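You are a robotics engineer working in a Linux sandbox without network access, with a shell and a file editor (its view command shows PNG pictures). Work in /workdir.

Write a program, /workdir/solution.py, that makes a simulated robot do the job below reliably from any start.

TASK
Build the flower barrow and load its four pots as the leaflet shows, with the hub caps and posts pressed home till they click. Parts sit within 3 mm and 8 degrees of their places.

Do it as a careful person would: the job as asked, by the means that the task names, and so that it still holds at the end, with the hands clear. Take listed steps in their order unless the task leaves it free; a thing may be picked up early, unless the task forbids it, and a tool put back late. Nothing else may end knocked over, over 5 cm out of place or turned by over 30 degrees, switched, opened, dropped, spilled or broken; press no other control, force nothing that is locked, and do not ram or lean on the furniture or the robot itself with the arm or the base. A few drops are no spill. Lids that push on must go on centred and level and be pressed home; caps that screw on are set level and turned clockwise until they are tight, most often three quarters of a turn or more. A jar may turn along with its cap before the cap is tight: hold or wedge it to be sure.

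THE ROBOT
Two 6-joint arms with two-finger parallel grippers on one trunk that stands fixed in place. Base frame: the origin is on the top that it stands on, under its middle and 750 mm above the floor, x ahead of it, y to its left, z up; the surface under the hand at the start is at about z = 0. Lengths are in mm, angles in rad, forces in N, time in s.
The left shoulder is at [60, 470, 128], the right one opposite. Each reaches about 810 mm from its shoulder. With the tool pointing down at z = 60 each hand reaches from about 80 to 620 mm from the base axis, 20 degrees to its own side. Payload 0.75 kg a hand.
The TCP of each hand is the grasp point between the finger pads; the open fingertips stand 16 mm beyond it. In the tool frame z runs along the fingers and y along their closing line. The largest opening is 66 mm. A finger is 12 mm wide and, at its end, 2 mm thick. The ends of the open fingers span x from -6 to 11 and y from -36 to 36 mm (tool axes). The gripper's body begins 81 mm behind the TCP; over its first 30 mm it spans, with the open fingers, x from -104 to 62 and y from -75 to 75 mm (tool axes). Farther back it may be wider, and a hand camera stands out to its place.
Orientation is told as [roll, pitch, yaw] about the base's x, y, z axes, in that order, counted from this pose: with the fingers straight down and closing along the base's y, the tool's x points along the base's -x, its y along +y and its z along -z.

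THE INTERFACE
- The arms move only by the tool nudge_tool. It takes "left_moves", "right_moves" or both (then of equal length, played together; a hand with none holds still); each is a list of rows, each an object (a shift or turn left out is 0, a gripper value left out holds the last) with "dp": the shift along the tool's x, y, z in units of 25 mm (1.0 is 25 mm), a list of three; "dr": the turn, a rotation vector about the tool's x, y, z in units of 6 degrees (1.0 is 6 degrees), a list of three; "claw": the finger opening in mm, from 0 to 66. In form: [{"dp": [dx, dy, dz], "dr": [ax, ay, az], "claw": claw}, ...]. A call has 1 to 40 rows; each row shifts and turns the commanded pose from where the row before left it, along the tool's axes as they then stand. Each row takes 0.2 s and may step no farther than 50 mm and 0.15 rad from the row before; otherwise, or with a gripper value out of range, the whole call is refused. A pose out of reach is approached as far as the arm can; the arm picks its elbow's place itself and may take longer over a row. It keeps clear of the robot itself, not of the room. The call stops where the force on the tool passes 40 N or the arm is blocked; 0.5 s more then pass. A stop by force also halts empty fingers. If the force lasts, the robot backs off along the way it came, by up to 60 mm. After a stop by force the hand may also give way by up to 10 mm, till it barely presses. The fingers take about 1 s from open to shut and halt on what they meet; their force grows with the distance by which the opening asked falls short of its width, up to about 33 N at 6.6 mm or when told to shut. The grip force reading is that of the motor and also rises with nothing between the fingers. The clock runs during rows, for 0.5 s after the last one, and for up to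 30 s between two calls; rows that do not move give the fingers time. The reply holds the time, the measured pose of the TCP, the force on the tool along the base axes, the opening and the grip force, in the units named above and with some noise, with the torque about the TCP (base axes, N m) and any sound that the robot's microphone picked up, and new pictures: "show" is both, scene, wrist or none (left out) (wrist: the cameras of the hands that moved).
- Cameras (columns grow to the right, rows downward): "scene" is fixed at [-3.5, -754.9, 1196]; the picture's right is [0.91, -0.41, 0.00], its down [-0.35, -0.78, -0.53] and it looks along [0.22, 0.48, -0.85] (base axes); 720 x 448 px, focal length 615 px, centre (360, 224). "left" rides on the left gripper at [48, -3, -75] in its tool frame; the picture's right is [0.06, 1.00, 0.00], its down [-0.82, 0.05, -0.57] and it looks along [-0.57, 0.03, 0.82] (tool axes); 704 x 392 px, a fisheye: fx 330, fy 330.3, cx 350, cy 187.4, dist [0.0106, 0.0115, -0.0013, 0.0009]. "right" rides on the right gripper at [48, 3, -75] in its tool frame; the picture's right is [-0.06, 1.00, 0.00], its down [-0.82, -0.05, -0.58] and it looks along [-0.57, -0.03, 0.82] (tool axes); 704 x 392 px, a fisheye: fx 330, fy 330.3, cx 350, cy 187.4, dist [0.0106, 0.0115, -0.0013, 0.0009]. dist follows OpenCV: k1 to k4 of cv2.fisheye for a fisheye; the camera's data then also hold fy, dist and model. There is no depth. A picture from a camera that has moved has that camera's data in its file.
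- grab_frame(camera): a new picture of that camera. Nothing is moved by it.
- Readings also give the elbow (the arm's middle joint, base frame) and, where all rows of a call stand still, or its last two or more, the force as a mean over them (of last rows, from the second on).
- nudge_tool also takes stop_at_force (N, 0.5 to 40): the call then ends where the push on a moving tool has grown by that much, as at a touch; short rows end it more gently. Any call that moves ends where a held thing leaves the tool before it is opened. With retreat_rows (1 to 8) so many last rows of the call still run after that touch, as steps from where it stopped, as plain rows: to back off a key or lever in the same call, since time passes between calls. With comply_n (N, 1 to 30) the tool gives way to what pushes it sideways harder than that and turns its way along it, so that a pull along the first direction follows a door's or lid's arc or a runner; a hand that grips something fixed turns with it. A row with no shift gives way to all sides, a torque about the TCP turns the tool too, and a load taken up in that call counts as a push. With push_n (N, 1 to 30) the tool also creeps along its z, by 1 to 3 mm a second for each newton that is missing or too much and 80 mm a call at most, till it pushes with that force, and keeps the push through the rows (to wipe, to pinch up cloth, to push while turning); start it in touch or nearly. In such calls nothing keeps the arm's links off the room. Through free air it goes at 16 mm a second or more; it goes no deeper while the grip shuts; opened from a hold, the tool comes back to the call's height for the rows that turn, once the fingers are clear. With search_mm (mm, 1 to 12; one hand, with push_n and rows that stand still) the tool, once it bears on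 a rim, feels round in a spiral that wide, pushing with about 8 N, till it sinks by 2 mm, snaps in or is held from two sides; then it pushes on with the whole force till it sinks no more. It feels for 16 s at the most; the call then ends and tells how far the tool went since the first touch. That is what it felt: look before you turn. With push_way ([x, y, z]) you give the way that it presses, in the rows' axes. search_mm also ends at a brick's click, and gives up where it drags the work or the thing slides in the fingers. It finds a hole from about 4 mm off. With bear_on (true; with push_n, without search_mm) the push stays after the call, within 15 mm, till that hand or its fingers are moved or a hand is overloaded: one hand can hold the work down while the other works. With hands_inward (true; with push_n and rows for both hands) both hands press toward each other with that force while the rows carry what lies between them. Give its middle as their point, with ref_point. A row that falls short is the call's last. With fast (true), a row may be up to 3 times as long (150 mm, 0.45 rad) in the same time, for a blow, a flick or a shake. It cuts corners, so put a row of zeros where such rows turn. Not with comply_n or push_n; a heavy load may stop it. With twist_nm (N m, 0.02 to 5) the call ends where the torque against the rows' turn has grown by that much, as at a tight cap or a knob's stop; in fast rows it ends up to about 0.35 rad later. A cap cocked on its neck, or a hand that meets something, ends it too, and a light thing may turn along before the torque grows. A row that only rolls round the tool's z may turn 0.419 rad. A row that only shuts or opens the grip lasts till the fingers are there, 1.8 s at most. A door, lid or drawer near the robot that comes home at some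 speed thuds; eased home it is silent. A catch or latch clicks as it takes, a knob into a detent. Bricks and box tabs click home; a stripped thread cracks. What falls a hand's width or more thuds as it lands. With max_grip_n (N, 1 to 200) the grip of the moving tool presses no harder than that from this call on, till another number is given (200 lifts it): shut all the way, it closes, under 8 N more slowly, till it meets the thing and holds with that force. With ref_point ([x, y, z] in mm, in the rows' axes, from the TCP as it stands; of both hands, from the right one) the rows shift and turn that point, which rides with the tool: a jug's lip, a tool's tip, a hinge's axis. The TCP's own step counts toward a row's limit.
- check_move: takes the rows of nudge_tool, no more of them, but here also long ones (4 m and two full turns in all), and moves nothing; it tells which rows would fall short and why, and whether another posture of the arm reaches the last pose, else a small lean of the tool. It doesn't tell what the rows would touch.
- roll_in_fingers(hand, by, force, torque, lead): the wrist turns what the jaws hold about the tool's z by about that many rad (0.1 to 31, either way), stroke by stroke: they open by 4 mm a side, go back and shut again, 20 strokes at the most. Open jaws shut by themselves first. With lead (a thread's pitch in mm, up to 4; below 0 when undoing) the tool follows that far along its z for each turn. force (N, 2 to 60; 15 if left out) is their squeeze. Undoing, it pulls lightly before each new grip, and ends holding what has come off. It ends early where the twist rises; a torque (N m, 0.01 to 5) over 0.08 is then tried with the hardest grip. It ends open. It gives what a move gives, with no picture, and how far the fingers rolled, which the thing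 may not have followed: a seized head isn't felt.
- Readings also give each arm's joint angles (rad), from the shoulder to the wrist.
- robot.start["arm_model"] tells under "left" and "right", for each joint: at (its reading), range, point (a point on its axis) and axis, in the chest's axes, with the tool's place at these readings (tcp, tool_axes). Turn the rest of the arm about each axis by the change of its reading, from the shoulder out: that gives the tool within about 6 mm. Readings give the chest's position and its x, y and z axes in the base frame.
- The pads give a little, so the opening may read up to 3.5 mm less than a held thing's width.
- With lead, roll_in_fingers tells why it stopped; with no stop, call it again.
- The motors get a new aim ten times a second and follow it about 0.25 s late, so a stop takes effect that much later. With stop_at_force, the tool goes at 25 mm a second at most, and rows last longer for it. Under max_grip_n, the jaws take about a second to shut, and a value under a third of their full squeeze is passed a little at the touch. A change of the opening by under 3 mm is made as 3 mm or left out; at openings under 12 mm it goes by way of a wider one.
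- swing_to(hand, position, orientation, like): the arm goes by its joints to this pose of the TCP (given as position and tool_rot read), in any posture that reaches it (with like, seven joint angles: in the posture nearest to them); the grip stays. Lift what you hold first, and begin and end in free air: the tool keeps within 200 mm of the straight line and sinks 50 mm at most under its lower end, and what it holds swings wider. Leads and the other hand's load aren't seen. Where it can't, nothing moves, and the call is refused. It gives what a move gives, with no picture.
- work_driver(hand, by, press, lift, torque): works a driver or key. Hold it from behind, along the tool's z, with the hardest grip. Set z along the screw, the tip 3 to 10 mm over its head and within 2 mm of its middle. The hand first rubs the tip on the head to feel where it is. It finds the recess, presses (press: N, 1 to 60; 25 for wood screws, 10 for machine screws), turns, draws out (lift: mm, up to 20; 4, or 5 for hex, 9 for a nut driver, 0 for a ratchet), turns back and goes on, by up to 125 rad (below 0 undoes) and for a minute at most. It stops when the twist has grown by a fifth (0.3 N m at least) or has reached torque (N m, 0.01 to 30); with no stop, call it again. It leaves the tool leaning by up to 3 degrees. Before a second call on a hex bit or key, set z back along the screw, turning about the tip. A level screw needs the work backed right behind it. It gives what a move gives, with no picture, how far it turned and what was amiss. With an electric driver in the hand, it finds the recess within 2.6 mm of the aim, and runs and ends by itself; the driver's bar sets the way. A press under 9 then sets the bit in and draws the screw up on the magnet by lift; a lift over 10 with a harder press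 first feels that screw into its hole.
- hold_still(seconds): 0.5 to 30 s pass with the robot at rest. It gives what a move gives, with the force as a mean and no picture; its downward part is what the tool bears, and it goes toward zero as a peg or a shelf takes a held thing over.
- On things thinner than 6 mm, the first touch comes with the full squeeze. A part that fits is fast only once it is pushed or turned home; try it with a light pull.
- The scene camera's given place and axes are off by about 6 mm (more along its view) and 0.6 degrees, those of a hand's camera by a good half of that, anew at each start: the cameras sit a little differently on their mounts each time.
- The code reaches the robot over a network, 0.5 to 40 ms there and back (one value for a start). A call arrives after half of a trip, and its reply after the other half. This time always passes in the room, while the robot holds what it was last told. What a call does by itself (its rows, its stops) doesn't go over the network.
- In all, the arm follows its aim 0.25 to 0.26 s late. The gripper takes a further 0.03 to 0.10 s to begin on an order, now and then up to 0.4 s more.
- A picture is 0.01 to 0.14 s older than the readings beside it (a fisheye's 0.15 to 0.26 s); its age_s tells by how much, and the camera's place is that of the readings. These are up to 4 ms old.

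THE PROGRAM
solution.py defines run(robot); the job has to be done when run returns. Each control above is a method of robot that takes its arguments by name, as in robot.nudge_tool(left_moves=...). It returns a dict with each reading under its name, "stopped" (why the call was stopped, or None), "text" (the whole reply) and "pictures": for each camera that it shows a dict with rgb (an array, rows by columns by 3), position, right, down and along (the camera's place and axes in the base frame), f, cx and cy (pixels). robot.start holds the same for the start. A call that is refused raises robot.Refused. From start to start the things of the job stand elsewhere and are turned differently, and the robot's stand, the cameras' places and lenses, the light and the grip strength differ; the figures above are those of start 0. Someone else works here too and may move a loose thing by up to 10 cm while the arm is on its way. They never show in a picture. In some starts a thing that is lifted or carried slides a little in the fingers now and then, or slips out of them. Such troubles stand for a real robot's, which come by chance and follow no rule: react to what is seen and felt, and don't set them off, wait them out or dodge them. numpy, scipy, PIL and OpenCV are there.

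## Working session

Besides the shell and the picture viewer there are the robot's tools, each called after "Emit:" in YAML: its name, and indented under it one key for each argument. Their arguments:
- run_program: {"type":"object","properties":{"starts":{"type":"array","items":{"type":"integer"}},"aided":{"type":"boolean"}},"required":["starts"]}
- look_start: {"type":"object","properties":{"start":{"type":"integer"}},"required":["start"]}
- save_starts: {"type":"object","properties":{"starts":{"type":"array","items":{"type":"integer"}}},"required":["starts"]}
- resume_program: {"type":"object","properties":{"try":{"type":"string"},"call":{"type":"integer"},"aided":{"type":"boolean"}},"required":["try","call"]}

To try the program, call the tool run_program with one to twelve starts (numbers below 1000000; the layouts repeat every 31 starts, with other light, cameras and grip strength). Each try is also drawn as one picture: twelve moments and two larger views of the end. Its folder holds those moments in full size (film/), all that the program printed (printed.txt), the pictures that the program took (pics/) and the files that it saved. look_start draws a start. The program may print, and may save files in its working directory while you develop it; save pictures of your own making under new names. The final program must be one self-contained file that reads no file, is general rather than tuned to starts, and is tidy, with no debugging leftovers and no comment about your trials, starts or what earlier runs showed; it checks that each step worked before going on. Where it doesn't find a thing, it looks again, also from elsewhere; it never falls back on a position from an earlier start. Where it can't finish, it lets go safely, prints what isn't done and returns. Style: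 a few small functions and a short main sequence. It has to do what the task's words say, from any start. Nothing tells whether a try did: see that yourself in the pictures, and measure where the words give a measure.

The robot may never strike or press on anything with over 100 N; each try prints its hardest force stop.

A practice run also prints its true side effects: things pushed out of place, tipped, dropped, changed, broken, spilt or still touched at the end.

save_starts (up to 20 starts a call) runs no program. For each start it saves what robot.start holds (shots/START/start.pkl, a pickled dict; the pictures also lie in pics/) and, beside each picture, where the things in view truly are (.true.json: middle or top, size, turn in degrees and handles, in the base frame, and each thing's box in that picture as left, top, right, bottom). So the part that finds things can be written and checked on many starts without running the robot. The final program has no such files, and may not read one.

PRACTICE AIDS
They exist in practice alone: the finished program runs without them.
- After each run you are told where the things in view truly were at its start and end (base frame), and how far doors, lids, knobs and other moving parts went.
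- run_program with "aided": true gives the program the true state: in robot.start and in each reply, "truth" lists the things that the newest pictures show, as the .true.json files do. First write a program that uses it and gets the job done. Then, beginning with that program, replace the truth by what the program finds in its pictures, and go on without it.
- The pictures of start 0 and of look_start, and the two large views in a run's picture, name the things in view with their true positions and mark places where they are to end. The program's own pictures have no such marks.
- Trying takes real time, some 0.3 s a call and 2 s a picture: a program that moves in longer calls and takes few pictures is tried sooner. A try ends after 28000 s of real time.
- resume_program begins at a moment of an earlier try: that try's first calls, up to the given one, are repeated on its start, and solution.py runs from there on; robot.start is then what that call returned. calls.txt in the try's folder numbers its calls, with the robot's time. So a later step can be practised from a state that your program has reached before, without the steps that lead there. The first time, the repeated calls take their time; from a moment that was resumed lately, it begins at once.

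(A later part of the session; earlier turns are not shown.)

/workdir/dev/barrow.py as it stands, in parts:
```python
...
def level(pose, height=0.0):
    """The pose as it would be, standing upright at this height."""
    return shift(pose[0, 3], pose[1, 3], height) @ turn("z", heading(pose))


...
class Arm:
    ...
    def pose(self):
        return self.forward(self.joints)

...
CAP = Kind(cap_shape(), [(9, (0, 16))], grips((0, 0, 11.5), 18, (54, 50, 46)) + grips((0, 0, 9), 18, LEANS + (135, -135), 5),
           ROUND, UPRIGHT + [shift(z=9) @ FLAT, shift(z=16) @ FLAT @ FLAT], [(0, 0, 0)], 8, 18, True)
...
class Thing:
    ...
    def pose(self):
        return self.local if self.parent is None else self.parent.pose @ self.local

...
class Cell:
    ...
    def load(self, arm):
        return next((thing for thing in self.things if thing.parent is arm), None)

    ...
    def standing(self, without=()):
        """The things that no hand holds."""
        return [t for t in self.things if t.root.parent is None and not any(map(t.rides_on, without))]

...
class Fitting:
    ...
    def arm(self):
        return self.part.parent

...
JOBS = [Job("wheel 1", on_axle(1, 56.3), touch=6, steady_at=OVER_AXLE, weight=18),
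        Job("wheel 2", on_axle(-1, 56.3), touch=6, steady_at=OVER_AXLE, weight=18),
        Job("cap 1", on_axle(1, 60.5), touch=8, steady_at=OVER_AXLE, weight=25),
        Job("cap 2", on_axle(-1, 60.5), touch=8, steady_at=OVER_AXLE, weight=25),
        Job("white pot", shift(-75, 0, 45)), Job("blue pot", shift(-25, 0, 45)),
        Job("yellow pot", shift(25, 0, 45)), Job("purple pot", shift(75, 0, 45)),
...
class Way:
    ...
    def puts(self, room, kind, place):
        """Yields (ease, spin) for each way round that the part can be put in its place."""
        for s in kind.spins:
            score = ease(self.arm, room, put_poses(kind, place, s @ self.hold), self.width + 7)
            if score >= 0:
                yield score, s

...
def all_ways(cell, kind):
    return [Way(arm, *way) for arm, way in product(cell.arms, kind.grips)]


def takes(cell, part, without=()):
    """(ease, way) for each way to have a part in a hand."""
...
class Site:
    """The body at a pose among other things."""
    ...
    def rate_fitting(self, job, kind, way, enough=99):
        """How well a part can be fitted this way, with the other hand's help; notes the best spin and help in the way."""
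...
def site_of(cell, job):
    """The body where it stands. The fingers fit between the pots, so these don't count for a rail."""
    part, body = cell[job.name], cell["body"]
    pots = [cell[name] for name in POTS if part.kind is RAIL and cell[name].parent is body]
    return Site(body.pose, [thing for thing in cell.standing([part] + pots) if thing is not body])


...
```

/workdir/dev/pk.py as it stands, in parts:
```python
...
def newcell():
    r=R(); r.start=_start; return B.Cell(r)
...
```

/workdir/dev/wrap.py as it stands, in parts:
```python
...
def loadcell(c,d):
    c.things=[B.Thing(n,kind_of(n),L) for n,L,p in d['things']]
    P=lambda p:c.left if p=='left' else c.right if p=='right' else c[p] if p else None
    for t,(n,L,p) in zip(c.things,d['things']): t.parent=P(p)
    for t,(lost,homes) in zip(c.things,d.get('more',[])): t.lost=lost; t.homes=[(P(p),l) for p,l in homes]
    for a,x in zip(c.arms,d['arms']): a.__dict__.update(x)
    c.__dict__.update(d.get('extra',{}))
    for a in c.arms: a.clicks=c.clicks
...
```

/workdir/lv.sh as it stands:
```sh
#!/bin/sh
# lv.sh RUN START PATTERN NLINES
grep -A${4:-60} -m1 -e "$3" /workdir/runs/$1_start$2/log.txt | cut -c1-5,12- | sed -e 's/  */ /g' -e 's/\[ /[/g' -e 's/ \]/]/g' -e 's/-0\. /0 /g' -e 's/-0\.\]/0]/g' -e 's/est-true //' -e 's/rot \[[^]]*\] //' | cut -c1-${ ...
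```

```bash
cd /workdir; ./lv.sh 019 7 "JOB cap 1" 40 150; cat dev/dry.py
```

```text
 154 === JOB cap 1 real 432s cpu 28s
 154 do_job cap 1
 154 make_way cap 1
 154 carry cap 1
 154 hand_over cap 1
 154 make_room
 154 carry body
 154 take_hold right body [0. -3.5 64.5] 20
 155 claw r 66 -> 65.4 F [1.7 -0.2 2.1]
 156 move r 13 to [252.4 -49.4 118.5] err [-0.9 -0.8 -0.7] F [-1. -4.3 0.1] w 65.4 
 157 LOOK #42 right
 157 search body q 0.84 n 425 moved [-0.1 -0.1 -0.2 0.3 0.3 0.2] [[-0.8 1.3 -0.4] yaw -0.3 tilt 0.4/0]
 158 claw r 40 -> 39.6 F [-0.5 -2.9 0.]
 159 move r 4 to [257.2 -33.6 75.8] err [0.7 0.5 -0.9] F [-1.6 -4.2 -0.4] w 39.6 
 160 move r 2 to [257.2 -33.7 53.3] err [0.5 0.7 1.] F [0.3 1. 1.6] w 39.6 
 161 claw r 0 -> 21.9 F [0.1 0.8 7.3]
 162 move r 4 to [257.7 -33.1 67.2] err [-0.7 -0.6 -6.2] F [0.3 0.3 -4.3] w 21.9 
 163 move r 3 to [256.9 -33.7 86.1] err [0.1 -0.2 -5.6] F [0.6 -0.6 -4.8] w 21.9 
 163 set_down right body [230. -10. 0.]
 164 move r 2 to [230. -9.3 75.5] err [0.2 0 -1.] F [-2.1 -3.6 -1.8] w 21.9 
 165 LOOK #43 right
 165 sight_load body q 0.74 n 305 moved [0.1 -1.2 0.2 -0.3 -0.1 0.2] [[-0.9 1.3 -0.5] yaw 0.2 tilt 0.6/1]
 166 move r 2 to [230. -10.2 59.3] err [0.8 -0.4 -0.7] F [1. 0.7 -1.2] w 21.9 
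 167 move r 3 to [230. -10.2 51.8] err [0.5 -0.1 1.1] F [0.9 1.3 7.7] w 21.9 
 167 withdraw right 28.9
 168 claw r 28.9 -> 28.8 F [-0.2 0.1 -0.1]
 169 move r 5 to [230.4 -10.2 77.6] err [0. 0.3 1.4] F [0. -0.2 -2.1] w 28.8 
 170 move r 4 to [230.3 -10. 119.] err [-0.4 -0.3 2.7] F [-0.2 -0.7 -2.2] w 28.8 
 170 TROUBLE there is no way to fit the cap 1
 170 recover
 171 relax l moved [0. 0. 0.] F [-0.2 0.5 0.4] 
 172 claw l 66 -> 65.7 F [-0.4 0.6 -1.6]
 173 relax r moved [0.2 -0.1 0.3] F [0.1 0.9 -0.3] 
 174 move r 2 to [230.2 -10.2 173.3] err [-0.5 -0.3 1.8] F [0.5 -0.9 -2.3] w 28.8 
 175 claw r 66 -> 66.0 F [0.5 -0.6 -1.9]
 176 move r 14 to [246.5 -420. 279.] err [-0.9 0.4 1.5] F [1.8 1.6 1.5] w 66.0 
 176 survey body
 177 move l 11 to [246.5 106.8 336.7] err [0. -0.6 -1.] F [-1. 4.2 -4.1] w 65.7 
 178 LOOK #44 left
 178 find body
 178 search body q 0.91 n 462 moved [0.5 -0.3 -0.3 -0.2 0.2 0.1] [[-1. 2.3 -0.4] yaw 0.1 tilt 0.3/0]
import os; os.environ['OMP_NUM_THREADS']='1'; os.environ['OPENBLAS_NUM_THREADS']='1'
import sys,time,pickle,numpy as np,traceback
import barrow as B, world, pk
class R: pass
def follow(s,path,**k):
    s.raw=path[-1].copy(); s.calls+=1; s.rows+=len(path)
def set_claw(s,w,**k): s.claw=w; s.width=w or s.expect
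B.Arm.follow=follow; B.Arm.set_claw=set_claw; B.Arm.look=lambda s:s.view; B.Arm.calls=0; B.Arm.rows=0; B.Arm.expect=0; B.Arm.relax=lambda s:None
B.Arm.push=lambda *a,**k:None
class F: good=True; quality=1; hidden=False
for n in ('sight','sight_load'): setattr(B,n,lambda *a,**k:F)
class G: good=False
B.search=lambda *a:G
B.Fitting.clicked=True
def peck(s):
    for out in (11,7.5,4.5,-s.kind.depth): s.arm.slide(s.tool(s.kind.depth+out))
    return True
B.Fitting.peck=peck
_p=B.take_hold
def pick(cell,arm,part,hold,width):
    arm.expect=width; out.append(arm.name[0].upper()+':'+part.name.replace(' ','')); _p(cell,arm,part,hold,width); arm.expect=0
B.take_hold=pick
_s=B.set_down
def sd(cell,arm,t,spot): out.append('->(%d,%d,%d)'%(*spot[:2,3],np.degrees(B.heading(spot)))); _s(cell,arm,t,spot)
B.set_down=sd
_st=B.steady
def st(cell,arm,hold,f): p=B.apply(hold,B.PINCH); out.append('[%d,%d/%d]'%(round(p[0]),round(p[1]),round(np.degrees(np.arccos(-hold[2,2]))))); _st(cell,arm,hold,f)
_fit=B.Fitting.let_go
def lg(s):
    if s.job.steady_at:
        w=lambda a:B.apply(a.pose,(0,0,-200))[1]; out.append('[dy %d]'%(w(s.cell.left)-w(s.cell.right)))
    _fit(s)
B.Fitting.let_go=lg
B.steady=st
def setup(s):
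    r=R(); r.start=pickle.load(open(f'/workdir/shots/{s}/start.pkl','rb')); cell=B.Cell(r); world.populate(cell,s)
    for a in cell.arms: a.view=B.View(r.start['pictures'][a.name],np.eye(4),B.Shape()); cell.park(a)
    return cell
out=[]
def short(out): return ' '.join(o for i,o in enumerate(out) if o[0]=='-' or o[0]=='[' and o[1:3]!='10' or (i+1<len(out) and out[i+1][0]=='-') or o[0]=='L' and o[2:5] not in('whe','rai','pos','sig') or o[0]=='R' and o[2:5] in('whe','rai','pos','sig') or i==len(out)-1)
if __name__=='__main__':
  for s in ([int(a) for a in sys.argv[1:]] or range(31)):
    out=[]; t=time.time(); t1=0
    try:
        cell=setup(s); B.make_room(cell,B.JOBS); B.match_caps(cell); t1=time.time()-t
        for j in B.JOBS: B.do_job(cell,j)
        res='OK'
    except B.Trouble as e: res='FAIL '+str(e)+' @'+'>'.join(f.name for f in traceback.extract_tb(e.__traceback__)[1:])
    print(s,'%.0f/%.0fs'%(t1,time.time()-t),res,short(out),flush=True)
```

```bash
cd /workdir/dev; cat > st.py <<'E'
import os; os.environ['OMP_NUM_THREADS']='1'; os.environ['OPENBLAS_NUM_THREADS']='1'
import pickle,pk,wrap,barrow as B,numpy as np,glob,re
from barrow import *
def state(run,s,job,k=0):
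    L=[l for l in open(f'/workdir/runs/{run}_start{s}/log.txt') if '=== JOB '+job in l]; n=int(L[k].split()[0])
    c=pk.newcell(); wrap.loadcell(c,pickle.load(open(f'/workdir/runs/{run}_start{s}/state_{n}.pkl','rb'))['cell']); return c
def J(n): return next(j for j in JOBS if j.name==n)
E
cat > t1.py <<'E'
from st import *
for s in (7,2,9,13,20,22):
    c=state('019',s,'cap 1'); job=J('cap 1'); part=c['cap 1']; site=site_of(c,job)
    print(s,'body',wrap.six(c['body'].pose),'cap',wrap.six(part.pose))
    print('  takes',[(round(t),w.arm.name[0],round(w.drawback)) for t,w in takes(c,part)])
    print('  puts',[(w.arm.name[0],round(w.drawback),round(max([x for x,_ in w.puts(site.room,CAP,site.pose@job.on_body)],default=-1),1),round(site.rate_fitting(job,CAP,w),1)) for w in all_ways(c,CAP) if w.drawback<5])
    site2=Site(level(c['body'].pose),[t for t in c.standing([c['body'],part])])
    print('  puts2',[(w.arm.name[0],round(w.drawback),round(site2.rate_fitting(job,CAP,w),1)) for w in all_ways(c,CAP) if w.drawback<5])
E
python t1.py
```

```text
7 body [257.2 -34.1  -0.1  -0.2   0.5 162.5] cap [ 358.5 -462.    15.3   88.2 -156.9    0.4]
  takes []
  puts [('l', 0, -1, -1.0), ('l', 1, -1, -1.0), ('l', 2, -1, -1.0), ('r', 0, np.float64(18.7), np.float64(18.7)), ('r', 1, np.float64(19.1), np.float64(19.1)), ('r', 2, np.float64(19.5), np.float64(19.5))]
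  puts2 [('l', 0, -1.0), ('l', 1, -1.0), ('l', 2, -1.0), ('r', 0, np.float64(18.6)), ('r', 1, np.float64(19.1)), ('r', 2, np.float64(19.5))]
2 body [245.4 -33.3  -1.2  -1.    0.5 178.5] cap [ 277.7 -391.1   15.6 -156.6   87.7    0. ]
  takes []
  puts [('l', 0, -1, -1.0), ('l', 1, -1, -1.0), ('l', 2, -1, -1.0), ('r', 0, np.float64(22.1), np.float64(22.1)), ('r', 1, np.float64(21.7), np.float64(21.7)), ('r', 2, np.float64(21.3), np.float64(21.3))]
  puts2 [('l', 0, -1.0), ('l', 1, -1.0), ('l', 2, -1.0), ('r', 0, np.float64(22.1)), ('r', 1, np.float64(21.7)), ('r', 2, np.float64(21.3))]
9 body [208.8  -7.1  -0.5   0.3   0.5 -15.6] cap [ 326.  -415.6   15.4  158.8  -84.5    0.2]
  takes []
  puts [('l', 0, np.float64(22.1), np.float64(22.1)), ('l', 1, np.float64(19.2), np.float64(19.2)), ('l', 2, np.float64(13.7), np.float64(13.7)), ('r', 0, -1, -1.0), ('r', 1, -1, -1.0), ('r', 2, -1, -1.0)]
  puts2 [('l', 0, np.float64(22.1)), ('l', 1, np.float64(18.7)), ('l', 2, np.float64(13.5)), ('r', 0, -1.0), ('r', 1, -1.0), ('r', 2, -1.0)]
13 body [233.3  35.6  -0.9  -0.1   0.9 179. ] cap [ 197.5 -411.5   16.2  -52.9 -171.8   -0.2]
  takes [(30, 'r', 32), (22, 'r', 32)]
  puts [('l', 0, -1, -1.0), ('l', 1, -1, -1.0), ('l', 2, -1, -1.0), ('r', 0, np.float64(22.1), np.float64(22.1)), ('r', 1, np.float64(21.3), np.float64(21.3)), ('r', 2, np.float64(20.3), np.float64(20.3))]
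  puts2 [('l', 0, -1.0), ('l', 1, -1.0), ('l', 2, -1.0), ('r', 0, np.float64(22.1)), ('r', 1, np.float64(21.3)), ('r', 2, np.float64(20.4))]
20 body [ 234.6   37.4    0.     0.1   -0.4 -179.8] cap [ 240.7 -447.6   15.2 -112.4 -140.1   -0. ]
  takes []
  puts [('l', 0, -1, -1.0), ('l', 1, -1, -1.0), ('l', 2, -1, -1.0), ('r', 0, np.float64(22.1), np.float64(22.1)), ('r', 1, np.float64(21.7), np.float64(21.7)), ('r', 2, np.float64(21.0), np.float64(21.0))]
  puts2 [('l', 0, -1.0), ('l', 1, -1.0), ('l', 2, -1.0), ('r', 0, np.float64(22.1)), ('r', 1, np.float64(21.7)), ('r', 2, np.float64(21.0))]
22 body [ 231.8   12.9    0.6   -0.    -0.9 -149.4] cap [ 279.4 -418.6   15.4 -120.1  134.    -0.2]
  takes []
  puts [('l', 0, -1, -1.0), ('l', 1, -1, -1.0), ('l', 2, -1, -1.0), ('r', 0, np.float64(24.1), np.float64(24.1)), ('r', 1, np.float64(12.0), np.float64(12.0)), ('r', 2, -1, -1.0)]
  puts2 [('l', 0, -1.0), ('l', 1, -1.0), ('l', 2, -1.0), ('r', 0, np.float64(21.3)), ('r', 1, np.float64(10.3)), ('r', 2, -1.0)]
```

```bash
cd /workdir; cat src/b_shapes.py src/c_vision.py; grep -h "detect cap" runs/019_start{7,2,9,13,20,22}/log.txt | cut -c1-170 | head -30
```

```text
# ---------------------------------------------------------------- shapes

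PLAIN, WOOD, WHITE, GREY, TAN, PRINT, INK, PALE, GREEN, MOSS, PINK, BLUE, PURPLE, YELLOW, DARK = range(1, 16)
X, Y, Z = np.eye(3)
SIDES = (1, -1)


class Shape:
    """Convex solids and the edges to be seen on them."""

    def __init__(self, step=3.0):
        self.step, self.tubes, self.colours = step, [], np.zeros(0, int)
        self.points, self.tangents = np.zeros((0, 3)), np.zeros((0, 3))
        self.planes, self.balls = np.zeros((0, 26, 4)), np.zeros((0, 4))

    def edge(self, points, tangents):
        self.points = np.vstack([self.points, points])
        self.tangents = np.vstack([self.tangents, np.broadcast_to(tangents, points.shape)])

    def dots(self, a, b, step=None):
        a, b = np.array(a, float), np.array(b, float)
        count = max(1, int(norm(b - a) / (step or self.step) + 0.37))
        return a + np.outer((np.arange(count) + 0.5) / count, b - a), np.tile(unit(b - a), (count, 1))

    def line(self, a, b, step=None):
        self.edge(*self.dots(a, b, step))

    def ring(self, centre, axis, radius):
        points = circle(centre, axis, radius, max(14, int(2 * pi * radius / self.step)))
        self.edge(points, unit(np.cross(axis, points - centre)))

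    def solid(self, corners, colour=PLAIN):
        planes = np.unique(ConvexHull(corners).equations.round(3), axis=0)
        centre = np.mean(corners, axis=0)
        self.planes = np.concatenate([self.planes, np.resize(planes, (1, 26, 4))])
        self.balls = np.vstack([self.balls, [*centre, norm(corners - centre).max()]])
        self.colours = np.append(self.colours, colour)

    def prism(self, face, depth, colour=PLAIN, edges=True):
        face = np.array(face, float)
        self.solid(np.vstack([face, face + depth]), colour)
        for i in range(len(face) * edges):
            self.line(face[i - 1], face[i])
            self.line(face[i - 1] + depth, face[i] + depth)
            self.line(face[i], face[i] + depth)

    def box(self, xs, ys, zs, colour=PLAIN, edges=True):
        face = [(xs[i], ys[j], zs[0]) for i, j in ((0, 0), (1, 0), (1, 1), (0, 1))]
        self.prism(face, (zs[1] - zs[0]) * Z, colour, edges)

    def tube(self, a, b, radii, colour=PLAIN, rims=(1, 1), sides=True):
        a, b, radii = np.array(a, float), np.array(b, float), np.resize(radii, 2)
        self.solid(np.vstack([circle(end, unit(b - a), r, 24) for end, r in zip((a, b), radii)]), colour)
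        for end, radius, rim in zip((a, b), radii, rims):
            if rim:
                self.ring(end, unit(b - a), radius)
        self.tubes += [(a, b, *radii)] * sides

    def include(self, other, pose=np.eye(4)):
        """Adds the solids of another shape, without its edges."""
        self.planes = np.concatenate([self.planes, other.planes @ inverse(pose)])
        self.balls = np.vstack([self.balls, np.c_[apply(pose, other.balls[:, :3]), other.balls[:, 3]]])
        self.colours = np.append(self.colours, other.colours)
        return self

    def outline(self, eye):
        """All edge points with their tangents, with the flanks of the tubes as seen from the eye."""
        edges = [(self.points, self.tangents)]
        for a, b, ra, rb in self.tubes:
            axis = unit(b - a)
            out = eye - a - (eye - a) @ axis * axis
            c = np.clip((ra + (rb - ra) * (eye - a) @ axis / norm(b - a)) / (norm(out) + 1e-9), -1, 1)
            for side in SIDES:
                flank = c * unit(out) + side * np.sqrt(1 - c * c) * np.cross(axis, unit(out))
                edges.append(self.dots(a + ra * flank, b + rb * flank, min(self.step, norm(b - a) / 9)))
        return np.vstack([e[0] for e in edges]), np.vstack([e[1] for e in edges])

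    def cast(self, eye, rays, grow=0.0):
        """How far each ray goes till it meets a solid, and that solid's colour."""
        centres = self.balls[:, :3] - eye
        ray, solid = np.nonzero((rays @ centres.T) ** 2 > norm(centres) ** 2 - (self.balls[:, 3] + 2 * abs(grow)) ** 2)
        planes = self.planes.T.astype(np.float32)
        slope = sum(planes[k].take(solid, 1) * rays[ray, k].astype(np.float32) for k in range(3)) + 1e-9
        cuts = (grow - self.planes @ np.append(eye, 1)).T.astype(np.float32).take(solid, 1) / slope
        enter, leave = (cuts * (slope < 0)).max(0), np.where(slope > 0, cuts, np.inf).min(0)
        hits = np.flatnonzero(enter < leave)
        hits = hits[np.argsort(-enter[hits])]
        depth, colour = np.full(len(rays), np.inf), np.zeros(len(rays), int)
        depth[ray[hits]], colour[ray[hits]] = enter[hits], self.colours[solid[hits]]
        return depth, colour


def body_shape():
    s = Shape(3)
    s.box((-120, 120), (-40, 40), (43, 54), GREEN)
    s.box((-64, -46), (-40, 40), (0, 43), GREEN)
    for k in SIDES:
        for x, y, radius in ((108, 0, 3.7), (65, 32, 2.8), (65, -32, 2.8), (25, 0, 15), (75, 0, 15)):
            s.ring((k * x, y, 53.8), Z, radius)
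        s.tube((-55, 40 * k, 30), (-55, 52 * k, 30), 8, rims=(0, 1))
        s.tube((-55, 52 * k, 30), (-55, 68 * k, 30), 3, rims=(0, 1))
        s.tube((95, 30 * k, 0), (95, 30 * k, 43), 6, GREEN, rims=(1, 0))
        s.tube((120, 28 * k, 48.5), (162, 28 * k, 48.5), 3.7, rims=(0, 1))
    return s


def block_shape():
    s = Shape(4)
    s.box((-85, 85), (-100, 100), (0, 20), TAN)
    return s


def wheel_shape():
    s = Shape(2.5)
    s.tube(-4 * Z, 4 * Z, 29, PINK)
    for k, radius in product(SIDES, (25.9, 23.6, 3.7)):
        s.ring(4 * k * Z, Z, radius)
    return s


def cap_shape():
    s = Shape(1.5)
    s.tube(0 * Z, 11.8 * Z, 8.9, BLUE)
    s.tube(11.8 * Z, 16 * Z, (8.9, 5), BLUE, rims=(0, 1))
    return s


def pot_shape(clay, flowers):
    s = Shape(2.5)
    s.tube(0 * Z, 26 * Z, (12.2, 18.6), clay, rims=(1, 0))
    s.tube(26 * Z, 35.2 * Z, (21, 21.5), clay)
    s.tube(35 * Z, 35.3 * Z, 19.6, MOSS, rims=(0, 1), sides=False)
    s.tube(36 * Z, 48 * Z, 16, rims=(0, 0), sides=False)
    s.tube(47 * Z, 48.5 * Z, 11, flowers, rims=(0, 0), sides=False)
    return s


def rail_shape():
    s = Shape(3)
    s.box((-85, 85), (-3, 3), (0, 5), WHITE)
    s.box((-85, 85), (-3, 3), (15.3, 18.4), WHITE)
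    for x in (np.arange(14) - 6.5) * 12.46:
        corners = ((-4.1, 5), (4.1, 5), (4.1, 20.3), (0, 24.5), (-4.1, 20.3))
        s.prism([(x + dx, -2.5, z) for dx, z in corners], 5 * Y, WHITE)
    for k in SIDES:
        s.tube((65 * k, 0, -8), (65 * k, 0, 0), 2.2, rims=(1, 0))
    return s


def post_shape():
    s = Shape(2.5)
    s.tube(0 * Z, 105 * Z, 6, TAN)
    s.tube(105 * Z, 116 * Z, 2.4, rims=(0, 0))
    s.tube(-8 * Z, 0 * Z, 3, rims=(0, 0))
    return s


def awning_shape():
    s = Shape(3)
    s.box((-122, 122), (-12, 12), (12, 23), WHITE)
    for k in SIDES:
        slope = [(0, y * k, z) for y, z in ((12, 21.9), (29.5, 12.2), (29.5, 9.2), (12, 18.9))]
        s.prism(slope - 122 * X, 244 * X, WHITE)
        s.box((-122, 122), sorted((27.5 * k, 29.5 * k)), (0, 11.2), edges=False)
        s.line((-122, 29.5 * k, 0), (122, 29.5 * k, 0))
        s.ring((108 * k, 0, 23), Z, 2.6)
        s.line((-10.3, 2.3 * k, 23), (10.3, 2.3 * k, 23), 1.5)
        s.line((10.3 * k, -2.3, 23), (10.3 * k, 2.3, 23), 1.5)
        for x in np.arange(-3, 4) * 32.55 - 8.15:
            s.prism(slope + x * X + 0.05 * Z, 16.3 * X, PINK, edges=False)
            s.line(slope[0] + x * X, slope[1] + x * X)
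            s.line(slope[0] + (x + 16.3) * X, slope[1] + (x + 16.3) * X)
    return s


def sign_shape():
    s = Shape(2)
    s.box((-35, 35), (-2, 2), (0, 24), GREEN)
    s.box((-10, 10), (-2, 2), (-9, 0), GREEN)
    return s


def leaflet_shape():
    s = Shape(8)
    s.prism([(0, -210, 0), (135, -210, 265), (193, -210, 0)], 420 * Y, PRINT, edges=False)
    return s


def finger_section(depth, opening, side):
    """The corners of a finger's cross-section at this tool z."""
    back = (15.5 - depth) / 50.5
    xs = max(-1.4 - 18.4 * back, -24), min(8.4 + 10 * back, 24)
    ys = -0.1 + 5.1 * back, min(2 + 22 * back, 33)
    return [(x, side * (opening / 2 + y), depth) for x in xs for y in ys]


def fingers_shape(opening):
    s = Shape(2)
    for side in SIDES:
        tip, middle = finger_section(15.5, opening, side), finger_section(-35, opening, side)
        root = [(x, side * (opening / 2 + y), -70) for x in (-32, 34) for y in (7, 45)]
        s.solid(np.array(tip + middle), DARK)
        s.solid(np.array(middle + root), DARK)
        s.line(tip[0], tip[2], 0.7)
        s.line(tip[0], middle[0])
        s.line(tip[3], middle[3])
    return s


# ---------------------------------------------------------------- pictures

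HUES = {WOOD: (0, 0, 0.045), WHITE: (-0.07, 0.12, 0.05), GREY: (-0.15, 0.3, 0.06), TAN: (0.14, -0.2, 0.07),
        GREEN: (-0.52, 0, 0.14), MOSS: (-0.38, -0.45, 0.12), PINK: (0.65, 0.33, 0.18), BLUE: (-0.41, 0.54, 0.13),
        PURPLE: (0.2, 0.6, 0.14), YELLOW: (0.16, -0.85, 0.17)}


def sigmoid(x):
    return 1 / (1 + np.exp(-np.clip(x, -30, 30)))


def sample(image, pixels):
    pixels = pixels.astype(np.float32)
    return cv2.remap(image, pixels[..., 0], pixels[..., 1], cv2.INTER_LINEAR, borderMode=cv2.BORDER_REPLICATE)


def tints_of(rgb):
    """How much (0 to 255) each pixel is of each colour; the table's own hue tells the cast of the light."""
    r, g, b = cv2.split(cv2.GaussianBlur(rgb, (0, 0), 0.7))
    red, blue, odds = np.log((r + 6) / (g + 6)), np.log((b + 6) / (g + 6)), {}
    dark, bright, glare = sigmoid((68 - np.maximum(np.maximum(r, g), b)) / 7), sigmoid((r - 248) / 2), sigmoid((g - 248) / 2)
    lit, cast = np.column_stack([hue[dark + bright < 0.1][::7] for hue in (red, blue)]), np.array([0.16, -0.27])
    for width in (0.06, 0.04, 0.03):
        weights = np.exp(-0.5 * (norm(lit - cast) / width) ** 2)
        cast = (weights @ lit + 30 * cast) / (weights.sum() + 30)
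    red, blue = red - float(cast[0]), blue - float(cast[1])
    for colour, (its_red, its_blue, width) in HUES.items():
        far = (np.minimum(np.maximum(red, its_red), red + 0.35 * bright) - its_red) ** 2 + (blue - its_blue) ** 2
        odds[colour] = np.exp(-np.minimum(far / (2 * width ** 2), 30)) * (1 - (glare if colour in (WOOD, WHITE, TAN, PINK) else bright))
        odds[colour] += glare * (colour in (WOOD, WHITE))
    total = sum(odds.values()) + 1e-3
    tints = {colour: odds[colour] / total * (1 - dark * (colour < GREEN)) for colour in odds}
    pale = tints[WOOD] + tints[WHITE]
    tints |= {DARK: dark, PALE: pale, PRINT: tints[WHITE], INK: 1 - pale}
    return {colour: cv2.convertScaleAbs(tint, alpha=255) for colour, tint in tints.items()}


class View:
    """A hand camera's picture, taken from a pose, with the shape of the hands that block its sight."""

    def __init__(self, picture, pose, hands):
        self.rgb, self.pose, self.hands = picture["rgb"].astype(np.float32), pose, hands
        self.focal = np.array([picture["f"], picture["fy"]])
        self.centre, self.lens = np.array([picture["cx"], picture["cy"]]), picture["dist"]
        self.tints = tints_of(self.rgb)

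    def bend(self, angle):
        square, (k1, k2, k3, k4) = angle * angle, self.lens
        return angle * (1 + square * (k1 + square * (k2 + square * (k3 + square * k4))))

    def project(self, points):
        seen = apply(inverse(self.pose), points)
        radius = norm(seen[..., :2])[..., None] + 1e-9
        return seen[..., :2] / radius * self.bend(np.arctan2(radius, seen[..., 2:])) * self.focal + self.centre

    def rays(self, pixels):
        flat = (pixels - self.centre) / self.focal
        angle = radius = norm(flat)[..., None] + 1e-9
        for _ in range(4):
            angle = angle * radius / self.bend(angle)
        return np.concatenate([flat / radius * np.sin(angle), np.cos(angle)], -1) @ self.pose[:3, :3].T

    def shows(self, pixels, margin=4):
        inside = (pixels > margin) & (pixels < np.array(self.rgb.shape[1::-1]) - margin)
        return inside.all(-1) & (norm(pixels - self.centre) < 339 - margin)


class Edges:
    """The edge points of a shape that a view should show, and the colours on either side of them."""

    def __init__(self, view, shape, pose, cover):
        self.view, eye = view, apply(inverse(pose), view.pose[:3, 3])
        points, tangents = shape.outline(eye)
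        pixels, depth = view.project(apply(pose, points)), norm(points - eye)
        along = view.project(apply(pose, points + tangents / 2)) - pixels
        keep = np.flatnonzero(view.shows(pixels) & (norm(along) * depth / view.focal[0] > 0.12))
        rays = unit(points[keep] - eye)
        keep = keep[(shape.cast(eye, rays, -0.25)[0] > depth[keep] - 0.5)
                    & (cover.cast(view.pose[:3, 3], rays @ pose[:3, :3].T, 0.8)[0] > depth[keep] - 1.5)]
        patches = np.c_[pixels[keep] // 3, (np.arctan2(*along[keep].T) + 0.5) % pi // 0.8]
        keep = keep[np.unique(patches, axis=0, return_index=True)[1]]
        self.points, self.along = points[keep], unit(along[keep])
        self.across = self.along[:, ::-1] * [1, -1]
        beside = [shape.cast(eye, view.rays(pixels[keep] + k * self.across) @ pose[:3, :3])[1] for k in (-1.8, 1.8, -3.8, 3.8)]
        self.sides = np.where(np.equal(beside[:2], beside[2:]), beside[:2], PLAIN)

    def pixels(self, pose):
        return self.view.project(apply(pose, self.points))

    def match(self, pose, reach):
        """Where the picture has an edge within reach of each point, and how well that suits."""
        steps, pixels = np.arange(-reach - 3, reach + 4.0), self.pixels(pose)
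        lines = pixels[:, None] + steps[:, None] * self.across[:, None]
        profile = sum(sample(self.view.rgb, lines + k * self.along[:, None]) for k in (-1.2, 0, 1.2)) / 3
        rise = norm(profile[:, 2:] - profile[:, :-2])
        inner, light = rise[:, 2:-2], (profile[:, 2:-4] + profile[:, 4:-2]).mean(2) / 2
        score = np.tanh(inner / (light + 25) / 0.3) * ((inner >= rise[:, 1:-3]) & (inner > rise[:, 3:-1]) & (inner > 5))
        for colour in set(self.sides.flat) - set(range(GREEN)):
            tint = sample(self.view.tints[colour], lines) / 255
            tints = tint[:, :-6], tint[:, 6:]
            for i in (0, 1):
                mine = self.sides[i] == colour
                score[mine] *= tints[i][mine] * (1 - 0.85 * tints[1 - i][mine] * (self.sides[1 - i][mine, None] == 0))
        best, rows = (score * np.exp(-0.5 * (steps[3:-3] / (0.6 * reach + 0.5)) ** 2)).argmax(1), np.arange(len(score))
        a, b, c = (rise[rows, best + k] for k in (1, 2, 3))
        offset = steps[best + 3] + np.clip((a - c) / 2 / np.minimum(a - 2 * b + c, -1e-3), -0.6, 0.6)
        return pixels + offset[:, None] * self.across, score[rows, best] * (score[rows, best] > 0.08)


class Fit:
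    """A shape's pose, fitted to a view's edges from a guess with a given spread (mm and degrees, in these axes)."""

    def __init__(self, view, shape, guess, spread, cover, reaches, axes=np.eye(4)):
        guess, axes = rigid(guess), rigid(axes)
        self.pose, self.quality, self.count, self.good, self.hidden = guess, 0.0, 0, False, True
        prior = np.diag(1 / (np.array(spread) * ([1] * 3 + [pi / 180] * 3)) ** 2)

        def moved(six):
            return self.pose @ axes @ twist(six) @ inverse(axes)

        for stage, reach in enumerate(reaches):
            if stage % 2 == 0:
                edges = Edges(view, shape, self.pose, cover)
            if len(edges.points) < 8:
                return
            found, weights = edges.match(self.pose, reach)

            def misfit(pose):
                return ((edges.pixels(pose) - found) * edges.across).sum(1)

            errors, sizes = misfit(self.pose), [0.05] * 3 + [5e-4] * 3
            slopes = np.column_stack([(misfit(moved(d)) - errors) / d.sum() for d in np.diag(sizes)])
            for narrowing in (2, 3.5, 5, 6.5):
                scale = max(0.5, reach / narrowing)
                trust = weights / (1 + (errors / scale) ** 2) ** 1.5
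                trust /= max(0.6, scale) ** 2 * max(1, trust.sum() / 60)
                pull = slopes.T @ (trust * errors) + prior @ untwist(inverse(guess @ axes) @ self.pose @ axes)
                self.pose = moved(-np.linalg.solve(slopes.T @ (slopes * trust[:, None]) + prior, pull))
                errors = misfit(self.pose)
        matched = (abs(errors) < 1) & (weights > 0)
        self.quality, self.count = matched.mean(), matched.sum()
        self.good, self.hidden = self.quality >= 0.5 and self.count >= 14, len(matched) < 24


  54  156.1     detect cap 1 q 0.96 [ 250.1 -253.8   -0.1] on   [est-true [-1.9  1.2 -0.1] yaw 79.8 tilt 0.1/0]
  54  156.1     detect cap 2 q 0.94 [ 358.5 -462.    15.3] on   [est-true [-1.5  1.9 -0.7] yaw -37.3 tilt 179.8/0]
  57  191.6     detect cap 1 q 1.00 [ 277.7 -391.1   15.6] on   [est-true [-2.3 -3.  -0.4] yaw 73.5 tilt 179.5/0]
  57  191.6     detect cap 2 q 0.92 [ 108.8 -363.5   -0.5] on   [est-true [-1.2 -1.5 -0.5] yaw 4.1 tilt 0.2/0]
  56  177.1     detect cap 1 q 0.97 [ 326.  -415.6   15.4] on   [est-true [ 0.  -0.6 -0.6] yaw -78.0 tilt 179.8/0]
  56  177.1     detect cap 2 q 0.90 [ 228.3 -526.6   -0.6] on   [est-true [ 1.3 -1.6 -0.6] yaw -27.1 tilt 0.1/0]
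 219  576.3       detect cap 2 q 0.90 [ 227.9 -522.8   15.6] on   [est-true [ 0.9  2.2 -0.4] yaw 73.5 tilt 180.0/0]
 226  592.5       detect cap 2 q 0.91 [ 229.1 -526.1   -0.4] on   [est-true [ 2.  -1.1 -0.4] yaw 24.2 tilt 0.1/0]
 238  620.2       detect cap 2 q 0.71 [280.2 448.5  16.5] on   [est-true [-45.8 863.5   0.5] yaw -37.7 tilt 179.9/0]
 240  625.4       detect cap 2 q 0.00 [280.2 448.5  16.5] on   [est-true [-45.8 863.5   0.5] yaw -37.7 tilt 179.9/0]
 242  631.9       detect cap 2 q 0.94 [ 228.2 -524.4   15.2] on   [est-true [ 1.2  0.5 -0.8] yaw 64.8 tilt 179.8/0]
 251  653.9       detect cap 2 q 0.00 [ 228.2 -524.4   15.2] on   [est-true [ 1.2  0.5 -0.8] yaw 4.8 tilt 179.8/0]
 253  662.3       detect cap 2 q 0.96 [ 226.4 -525.3   15.9] on   [est-true [-0.5 -0.3 -0.1] yaw -9.5 tilt 179.8/0]
 260  682.7       detect cap 2 q 0.91 [ 227.9 -526.8   -0.3] on   [est-true [ 0.9 -1.7 -0.3] yaw 81.9 tilt 0.2/0]
  53  164.9     detect cap 1 q 0.88 [ 183.3 -329.4   15.3] on   [est-true [-1.7  0.6 -0.7] yaw 39.8 tilt 179.9/0]
  53  164.9     detect cap 2 q 0.86 [ 197.5 -411.5   16.2] on   [est-true [-0.5  1.6  0.2] yaw 51.8 tilt 179.8/0]
 197  490.9       detect cap 1 q 0.87 [ 196.9 -411.9   -0.4] on   [est-true [-1.1  1.2 -0.4] yaw 17.1 tilt 0.3/0]
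 211  521.8       detect cap 1 q 0.94 [ 194.5 -407.1   15.3] on   [est-true [-3.5  5.9 -0.7] yaw 45.9 tilt 180.0/0]
 218  538.2       detect cap 1 q 0.89 [ 196.  -411.3   -0.5] on   [est-true [-2.   1.7 -0.5] yaw 67.9 tilt 0.2/0]
 231  573.7       detect cap 1 q 0.96 [ 194.9 -411.9   15.5] on   [est-true [-3.1  1.1 -0.5] yaw 5.6 tilt 179.9/0]
 243  600.9       detect cap 1 q 0.88 [ 197.9 -411.    -0.4] on   [est-true [-0.1  2.1 -0.4] yaw 35.1 tilt 0.2/0]
 250  617.6       detect cap 1 q 0.83 [ 197.2 -409.7   -0.3] on   [est-true [-0.8  3.3 -0.3] yaw -22.9 tilt 0.1/0]
 257  633.7       detect cap 1 q 0.90 [ 197.1 -410.6   -0.8] on   [est-true [-0.9  2.4 -0.8] yaw 75.5 tilt 0.2/0]
 264  652.7       detect cap 1 q 0.89 [ 197.3 -410.8   -0.5] on   [est-true [-0.7  2.2 -0.5] yaw 48.1 tilt 0.2/0]
 271  671.3       detect cap 1 q 0.92 [ 195.  -409.1   15.1] on   [est-true [-3.   3.9 -0.9] yaw -40.3 tilt 179.7/0]
 279  692.8       detect cap 1 q 0.80 [ 196.  -411.1   -0.5] on   [est-true [-2.   2.  -0.5] yaw 12.9 tilt 0.2/0]
 287  715.1       detect cap 1 q 0.92 [ 196.5 -410.5   -0.4] on   [est-true [-1.5  2.5 -0.4] yaw -14.4 tilt 0.1/0]
  52  162.3     detect cap 1 q 0.94 [ 240.7 -447.6   15.2] on   [est-true [ 4.7  0.4 -0.8] yaw -73.5 tilt 179.6/0]
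  52  162.3     detect cap 2 q 0.94 [ 481.8 -195.9   15.6] on   [est-true [-2.2  3.1 -0.4] yaw -24.0 tilt 180.0/0]
  56  182.3     detect cap 1 q 0.90 [ 279.4 -418.6   15.4] on   [est-true [-1.6  0.4 -0.6] yaw 61.8 tilt 179.8/0]
```

```bash
cd /workdir; grep -c "left the tool" runs/019_start*/log.txt | tr '\n' ' '; echo; grep -n "TROUBLE" runs/019_start22/log.txt | head -3; awk '$1>=193 && $1<=232' runs/019_start22/log.txt | cut -c1-5,12- | sed -e 's/  */ /g' -e 's/\[ /[/g' | cut -c1-220
```

```text
runs/019_start1/log.txt:0 runs/019_start13/log.txt:0 runs/019_start15/log.txt:0 runs/019_start17/log.txt:0 runs/019_start18/log.txt:0 runs/019_start2/log.txt:0 runs/019_start20/log.txt:0 runs/019_start22/log.txt:0 runs/019_start23/log.txt:0 runs/019_start5/log.txt:0 runs/019_start7/log.txt:0 runs/019_start9/log.txt:0 
387: 193  477.0   TROUBLE there is no way to fit the cap 1
429: 213  537.3             TROUBLE the left arm was stopped in row 1 (left hand): the force on the tool passed its limit at 46 N (the readings are from after the stop); the commanded pose is now the measured one
590: 277  690.4     TROUBLE the body can't be found
 193 move l 18 to [246.5 420. 279. ] err [-0.6 1.7 1. ] rot [-0.2 -0.2 -0.4] F [0.7 -0.2 -2.1] w 63.8 
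 193 === JOB cap 1 real 543s cpu 31s
 193 do_job cap 1
 193 make_way cap 1
 193 carry cap 1
 193 hand_over cap 1
 193 make_room
 193 TROUBLE there is no way to fit the cap 1
 193 recover
 194 relax l moved [0.1 0.2 0.7] F [-0.2 0.2 0.6] 
 195 claw l 66 -> 63.8 F [0.1 0.1 0. ]
 196 relax r moved [0. 0. 0.] F [0.8 0. -0.2] 
 197 claw r 66 -> 65.7 F [0.6 -0.2 0.5]
 197 survey body,wheel 2
 198 move r 11 to [167. -94.5 274.3] err [1.7 -0.2 -0.1] rot [0.2 -0.2 0.1] F [-1.3 -2.6 -2.1] w 65.7 
 199 LOOK #47 right
 199 find body
 199 search body q 0.81 n 397 moved [-0.6 1.2 -1.8 -0.4 0.3 0.1] [est-true [-5.2 0.5 -1.3] yaw 0.7 tilt 0.3/0]
 199 -> found [233. 12.2 -1.2] [est-true [-5.2 0.5 -1.3] yaw 0.7 tilt 0.3/0]
 199 find wheel 2
 199 search wheel 2 q 0.73 n 44 moved [-0.8 -0.2 0.2 0.1 3.8 0. ] [est-true [-5.1 1.3 -1.6] yaw -0.5 tilt 90.3/91]
 199 detect wheel 2 q 0.86 [251. 89.6 28. ] on [est-true [-6. 1.6 -2. ] yaw 1.7 tilt 90.2/91]
 199 -> found [251. 89.6 28. ] [est-true [-6. 1.6 -2. ] yaw 1.7 tilt 90.2/91]
 199 === JOB cap 1 real 558s cpu 35s
 199 do_job cap 1
 199 make_way cap 1
 199 carry cap 1
 199 hand_over cap 1
 199 make_room
 199 carry wheel 2
 200 move r 11 to [246.5 -420. 279. ] err [-0.5 -0.3 0.3] rot [-0.2 -0.3 0. ] F [1.5 1.3 1. ] w 65.7 
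 200 take_hold left wheel 2 [0. 5.3 13.8] 58
 201 move l 17 to [219.5 95.8 85.4] err [-1.1 -2.2 -1.7] rot [0. 0.1 0.2] F [-0.5 -0.4 2.1] w 63.8 
 202 LOOK #48 left
 202 search wheel 2 q 0.76 n 145 moved [0.5 -0.2 0.8 0.8 -1.5 -0. ] [est-true [-6.7 2.1 -2.5] yaw -0.2 tilt 89.7/91]
 203 move l 4 to [239.5 97.7 45.2] err [0. -0.5 0.8] rot [-0.4 -0.1 0.1] F [0.2 -0.1 1.4] w 63.8 
 204 move l 2 to [248.3 92.9 27.6] err [-0.8 -0.2 -0.4] rot [0. -0.1 0. ] F [0.3 3. 0.8] w 63.8 
 205 claw l 0 -> 57.1 F [-0.3 1.9 0.7]
 206 move l 4 to [248.3 91.6 41.3] err [0. 0.5 -3.2] rot [0.1 -0.3 0.5] F [-0.7 -0.7 -4.4] w 57.1 
 207 move l 3 to [248.3 92.1 63.1] err [0.5 2.1 -4.4] rot [0.3 -0.8 0.5] F [-0.3 -0.5 -3.7] w 57.1 
 207 set_down left wheel 2 [295. -165. 4.]
 208 move l 22 to [295. -164.8 28.4] err [5.5 -11.4 59.9] rot [-2.1 -5.6 3.2] F [-1.4 -2.4 23.5] w 52.9 
 209 LOOK #49 left
 209 sight_load wheel 2 q 0.03 n 6 moved [-0.1 -1. 13.6 -27.6 -0. -0. ] [est-true [0.7 -22.2 -20.1] yaw -63.6 tilt 33.2/145]
 210 move l 7 to [295. -164.8 12.4] err [2.1 -12.3 68.5] rot [-2.2 -5.6 3.4] F [-4.1 3.6 30.3] w 53.1 
 211 move l 6 to [295. -164.8 12.4] err [0.9 -12. 58.8] rot [-1.5 -4.6 3.5] F [-6.9 7.2 28.1] w 54.0 
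 212 move l 23 to [295. -164.8 4.9] err [2.7 -12.3 66.2] rot [-1.8 -5.4 2.9] F [-5.5 3. 38.5] w 54.2 
 212 withdraw left 61.2
 213 !! stopped in row 1 (left hand): the force on the tool passed its limit at 46 N (the readings are from after the stop); the commanded pose is now the measured one stops so far: 1, the hardest at 46 N|stopped in row 
 213 TROUBLE the left arm was stopped in row 1 (left hand): the force on the tool passed its limit at 46 N (the readings are from after the stop); the commanded pose is now the measured one
 213 recover
 214 relax l moved [-0.4 1.1 -0.9] F [-0.8 -3.3 8.6] 
 215 move l 2 to [297.9 -152.7 104.5] err [2.5 7.7 -16.8] rot [0.3 2.2 -1.7] F [2.3 -5.6 -2.4] w 61.5 
 216 claw l 66 -> 65.9 F [2. -5.7 -1.1]
 217 relax r moved [-0.1 -0. 0. ] F [0.8 -0.2 -1.5] 
 218 claw r 66 -> 65.7 F [1.3 -0.2 -0.3]
 219 move l 19 to [246.5 420. 279. ] err [-2.9 3.5 -6.7] rot [-0.6 1.3 -2.1] F [2.5 -0.4 1.7] w 65.9 
 219 survey body,wheel 2
 220 move r 11 to [271.8 -267.7 320.6] err [-1.7 -1.1 0.1] rot [-0.4 -0.3 0.2] F [-0.6 -2.8 -2.3] w 65.7 
 221 LOOK #50 right
 221 find body
 221 search body q 0.04 n 20 moved [3.9 -2.9 -0.3 -0. 0. 0.1] 
 221 detect body q 0.00 [233. 12.2 -1.2] on 
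 221 -> LOST [233. 12.2 -1.2] 
 221 find wheel 2
 221 search wheel 2 q 0.00 n 0 moved [0. 0. 0. 0. 0. 0.] 
 221 detect wheel 2 q 0.68 [446.2 -198.9 3.1] on 
 221 look_at wheel 2
 222 move r 8 to [391.3 -193.8 127. ] err [0.1 -0.6 -0.3] rot [-0.1 0.1 0. ] F [-0.2 0.5 1.6] w 65.7 
 223 LOOK #51 right
 223 detect wheel 2 q 0.93 [443.9 -198.1 4.2] on 
 223 -> found [443.9 -198.1 4.2] 
 224 move l 10 to [236. 118.7 302.9] err [1.4 -0. -11.8] rot [1.3 1.8 -0.6] F [-0.3 4.3 -2.3] w 65.9 
 225 LOOK #52 left
 225 find body
 225 search body q 0.07 n 38 moved [0.5 -0.4 -0.3 0.1 -0.1 0. ] 
 225 detect body q 0.41 [361.4 -135. -0.6] on 
 225 look_at body
 226 move l 9 to [316.2 18.4 177.9] err [-0.2 4.9 -7.4] rot [-0.1 1.8 -0.7] F [2.3 -4.2 1.6] w 65.9 
 227 LOOK #53 left
 227 detect body q 0.28 [346.5 -160.2 -2. ] on 
 227 -> LOST [346.5 -160.2 -2. ] 
 228 move r 9 to [286.4 -214.6 316.3] err [0.8 1.7 -2.3] rot [-0. 0.1 -0.1] F [0.1 0.3 -1.2] w 65.7 
 229 LOOK #54 right
 229 find body
 229 search body q 0.16 n 64 moved [-1. 5.2 1.1 0.3 0.1 0.6] 
 229 detect body q 0.00 [346.5 -160.2 -2. ] on 
 229 -> LOST [346.5 -160.2 -2. ] 
 230 move l 15 to [379.2 188.8 349.4] err [0.6 0.1 -0.4] rot [0.2 0. -0.5] F [-0.5 0.9 -1.9] w 65.9 
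 231 LOOK #55 left
 231 find body
 231 search body q 0.51 n 32 moved [-7.2 6.2 0.1 -0.1 -0.6 -3.3] 
 231 detect body q 0.00 [346.5 -160.2 -2. ] on 
 231 -> LOST [346.5 -160.2 -2. ] 
 232 move r 9 to [448.6 -279.4 290.2] err [0.1 -0. 0.1] rot [-0.2 -0.1 -0.2] F [0.4 0.2 1.6] w 65.7 
```

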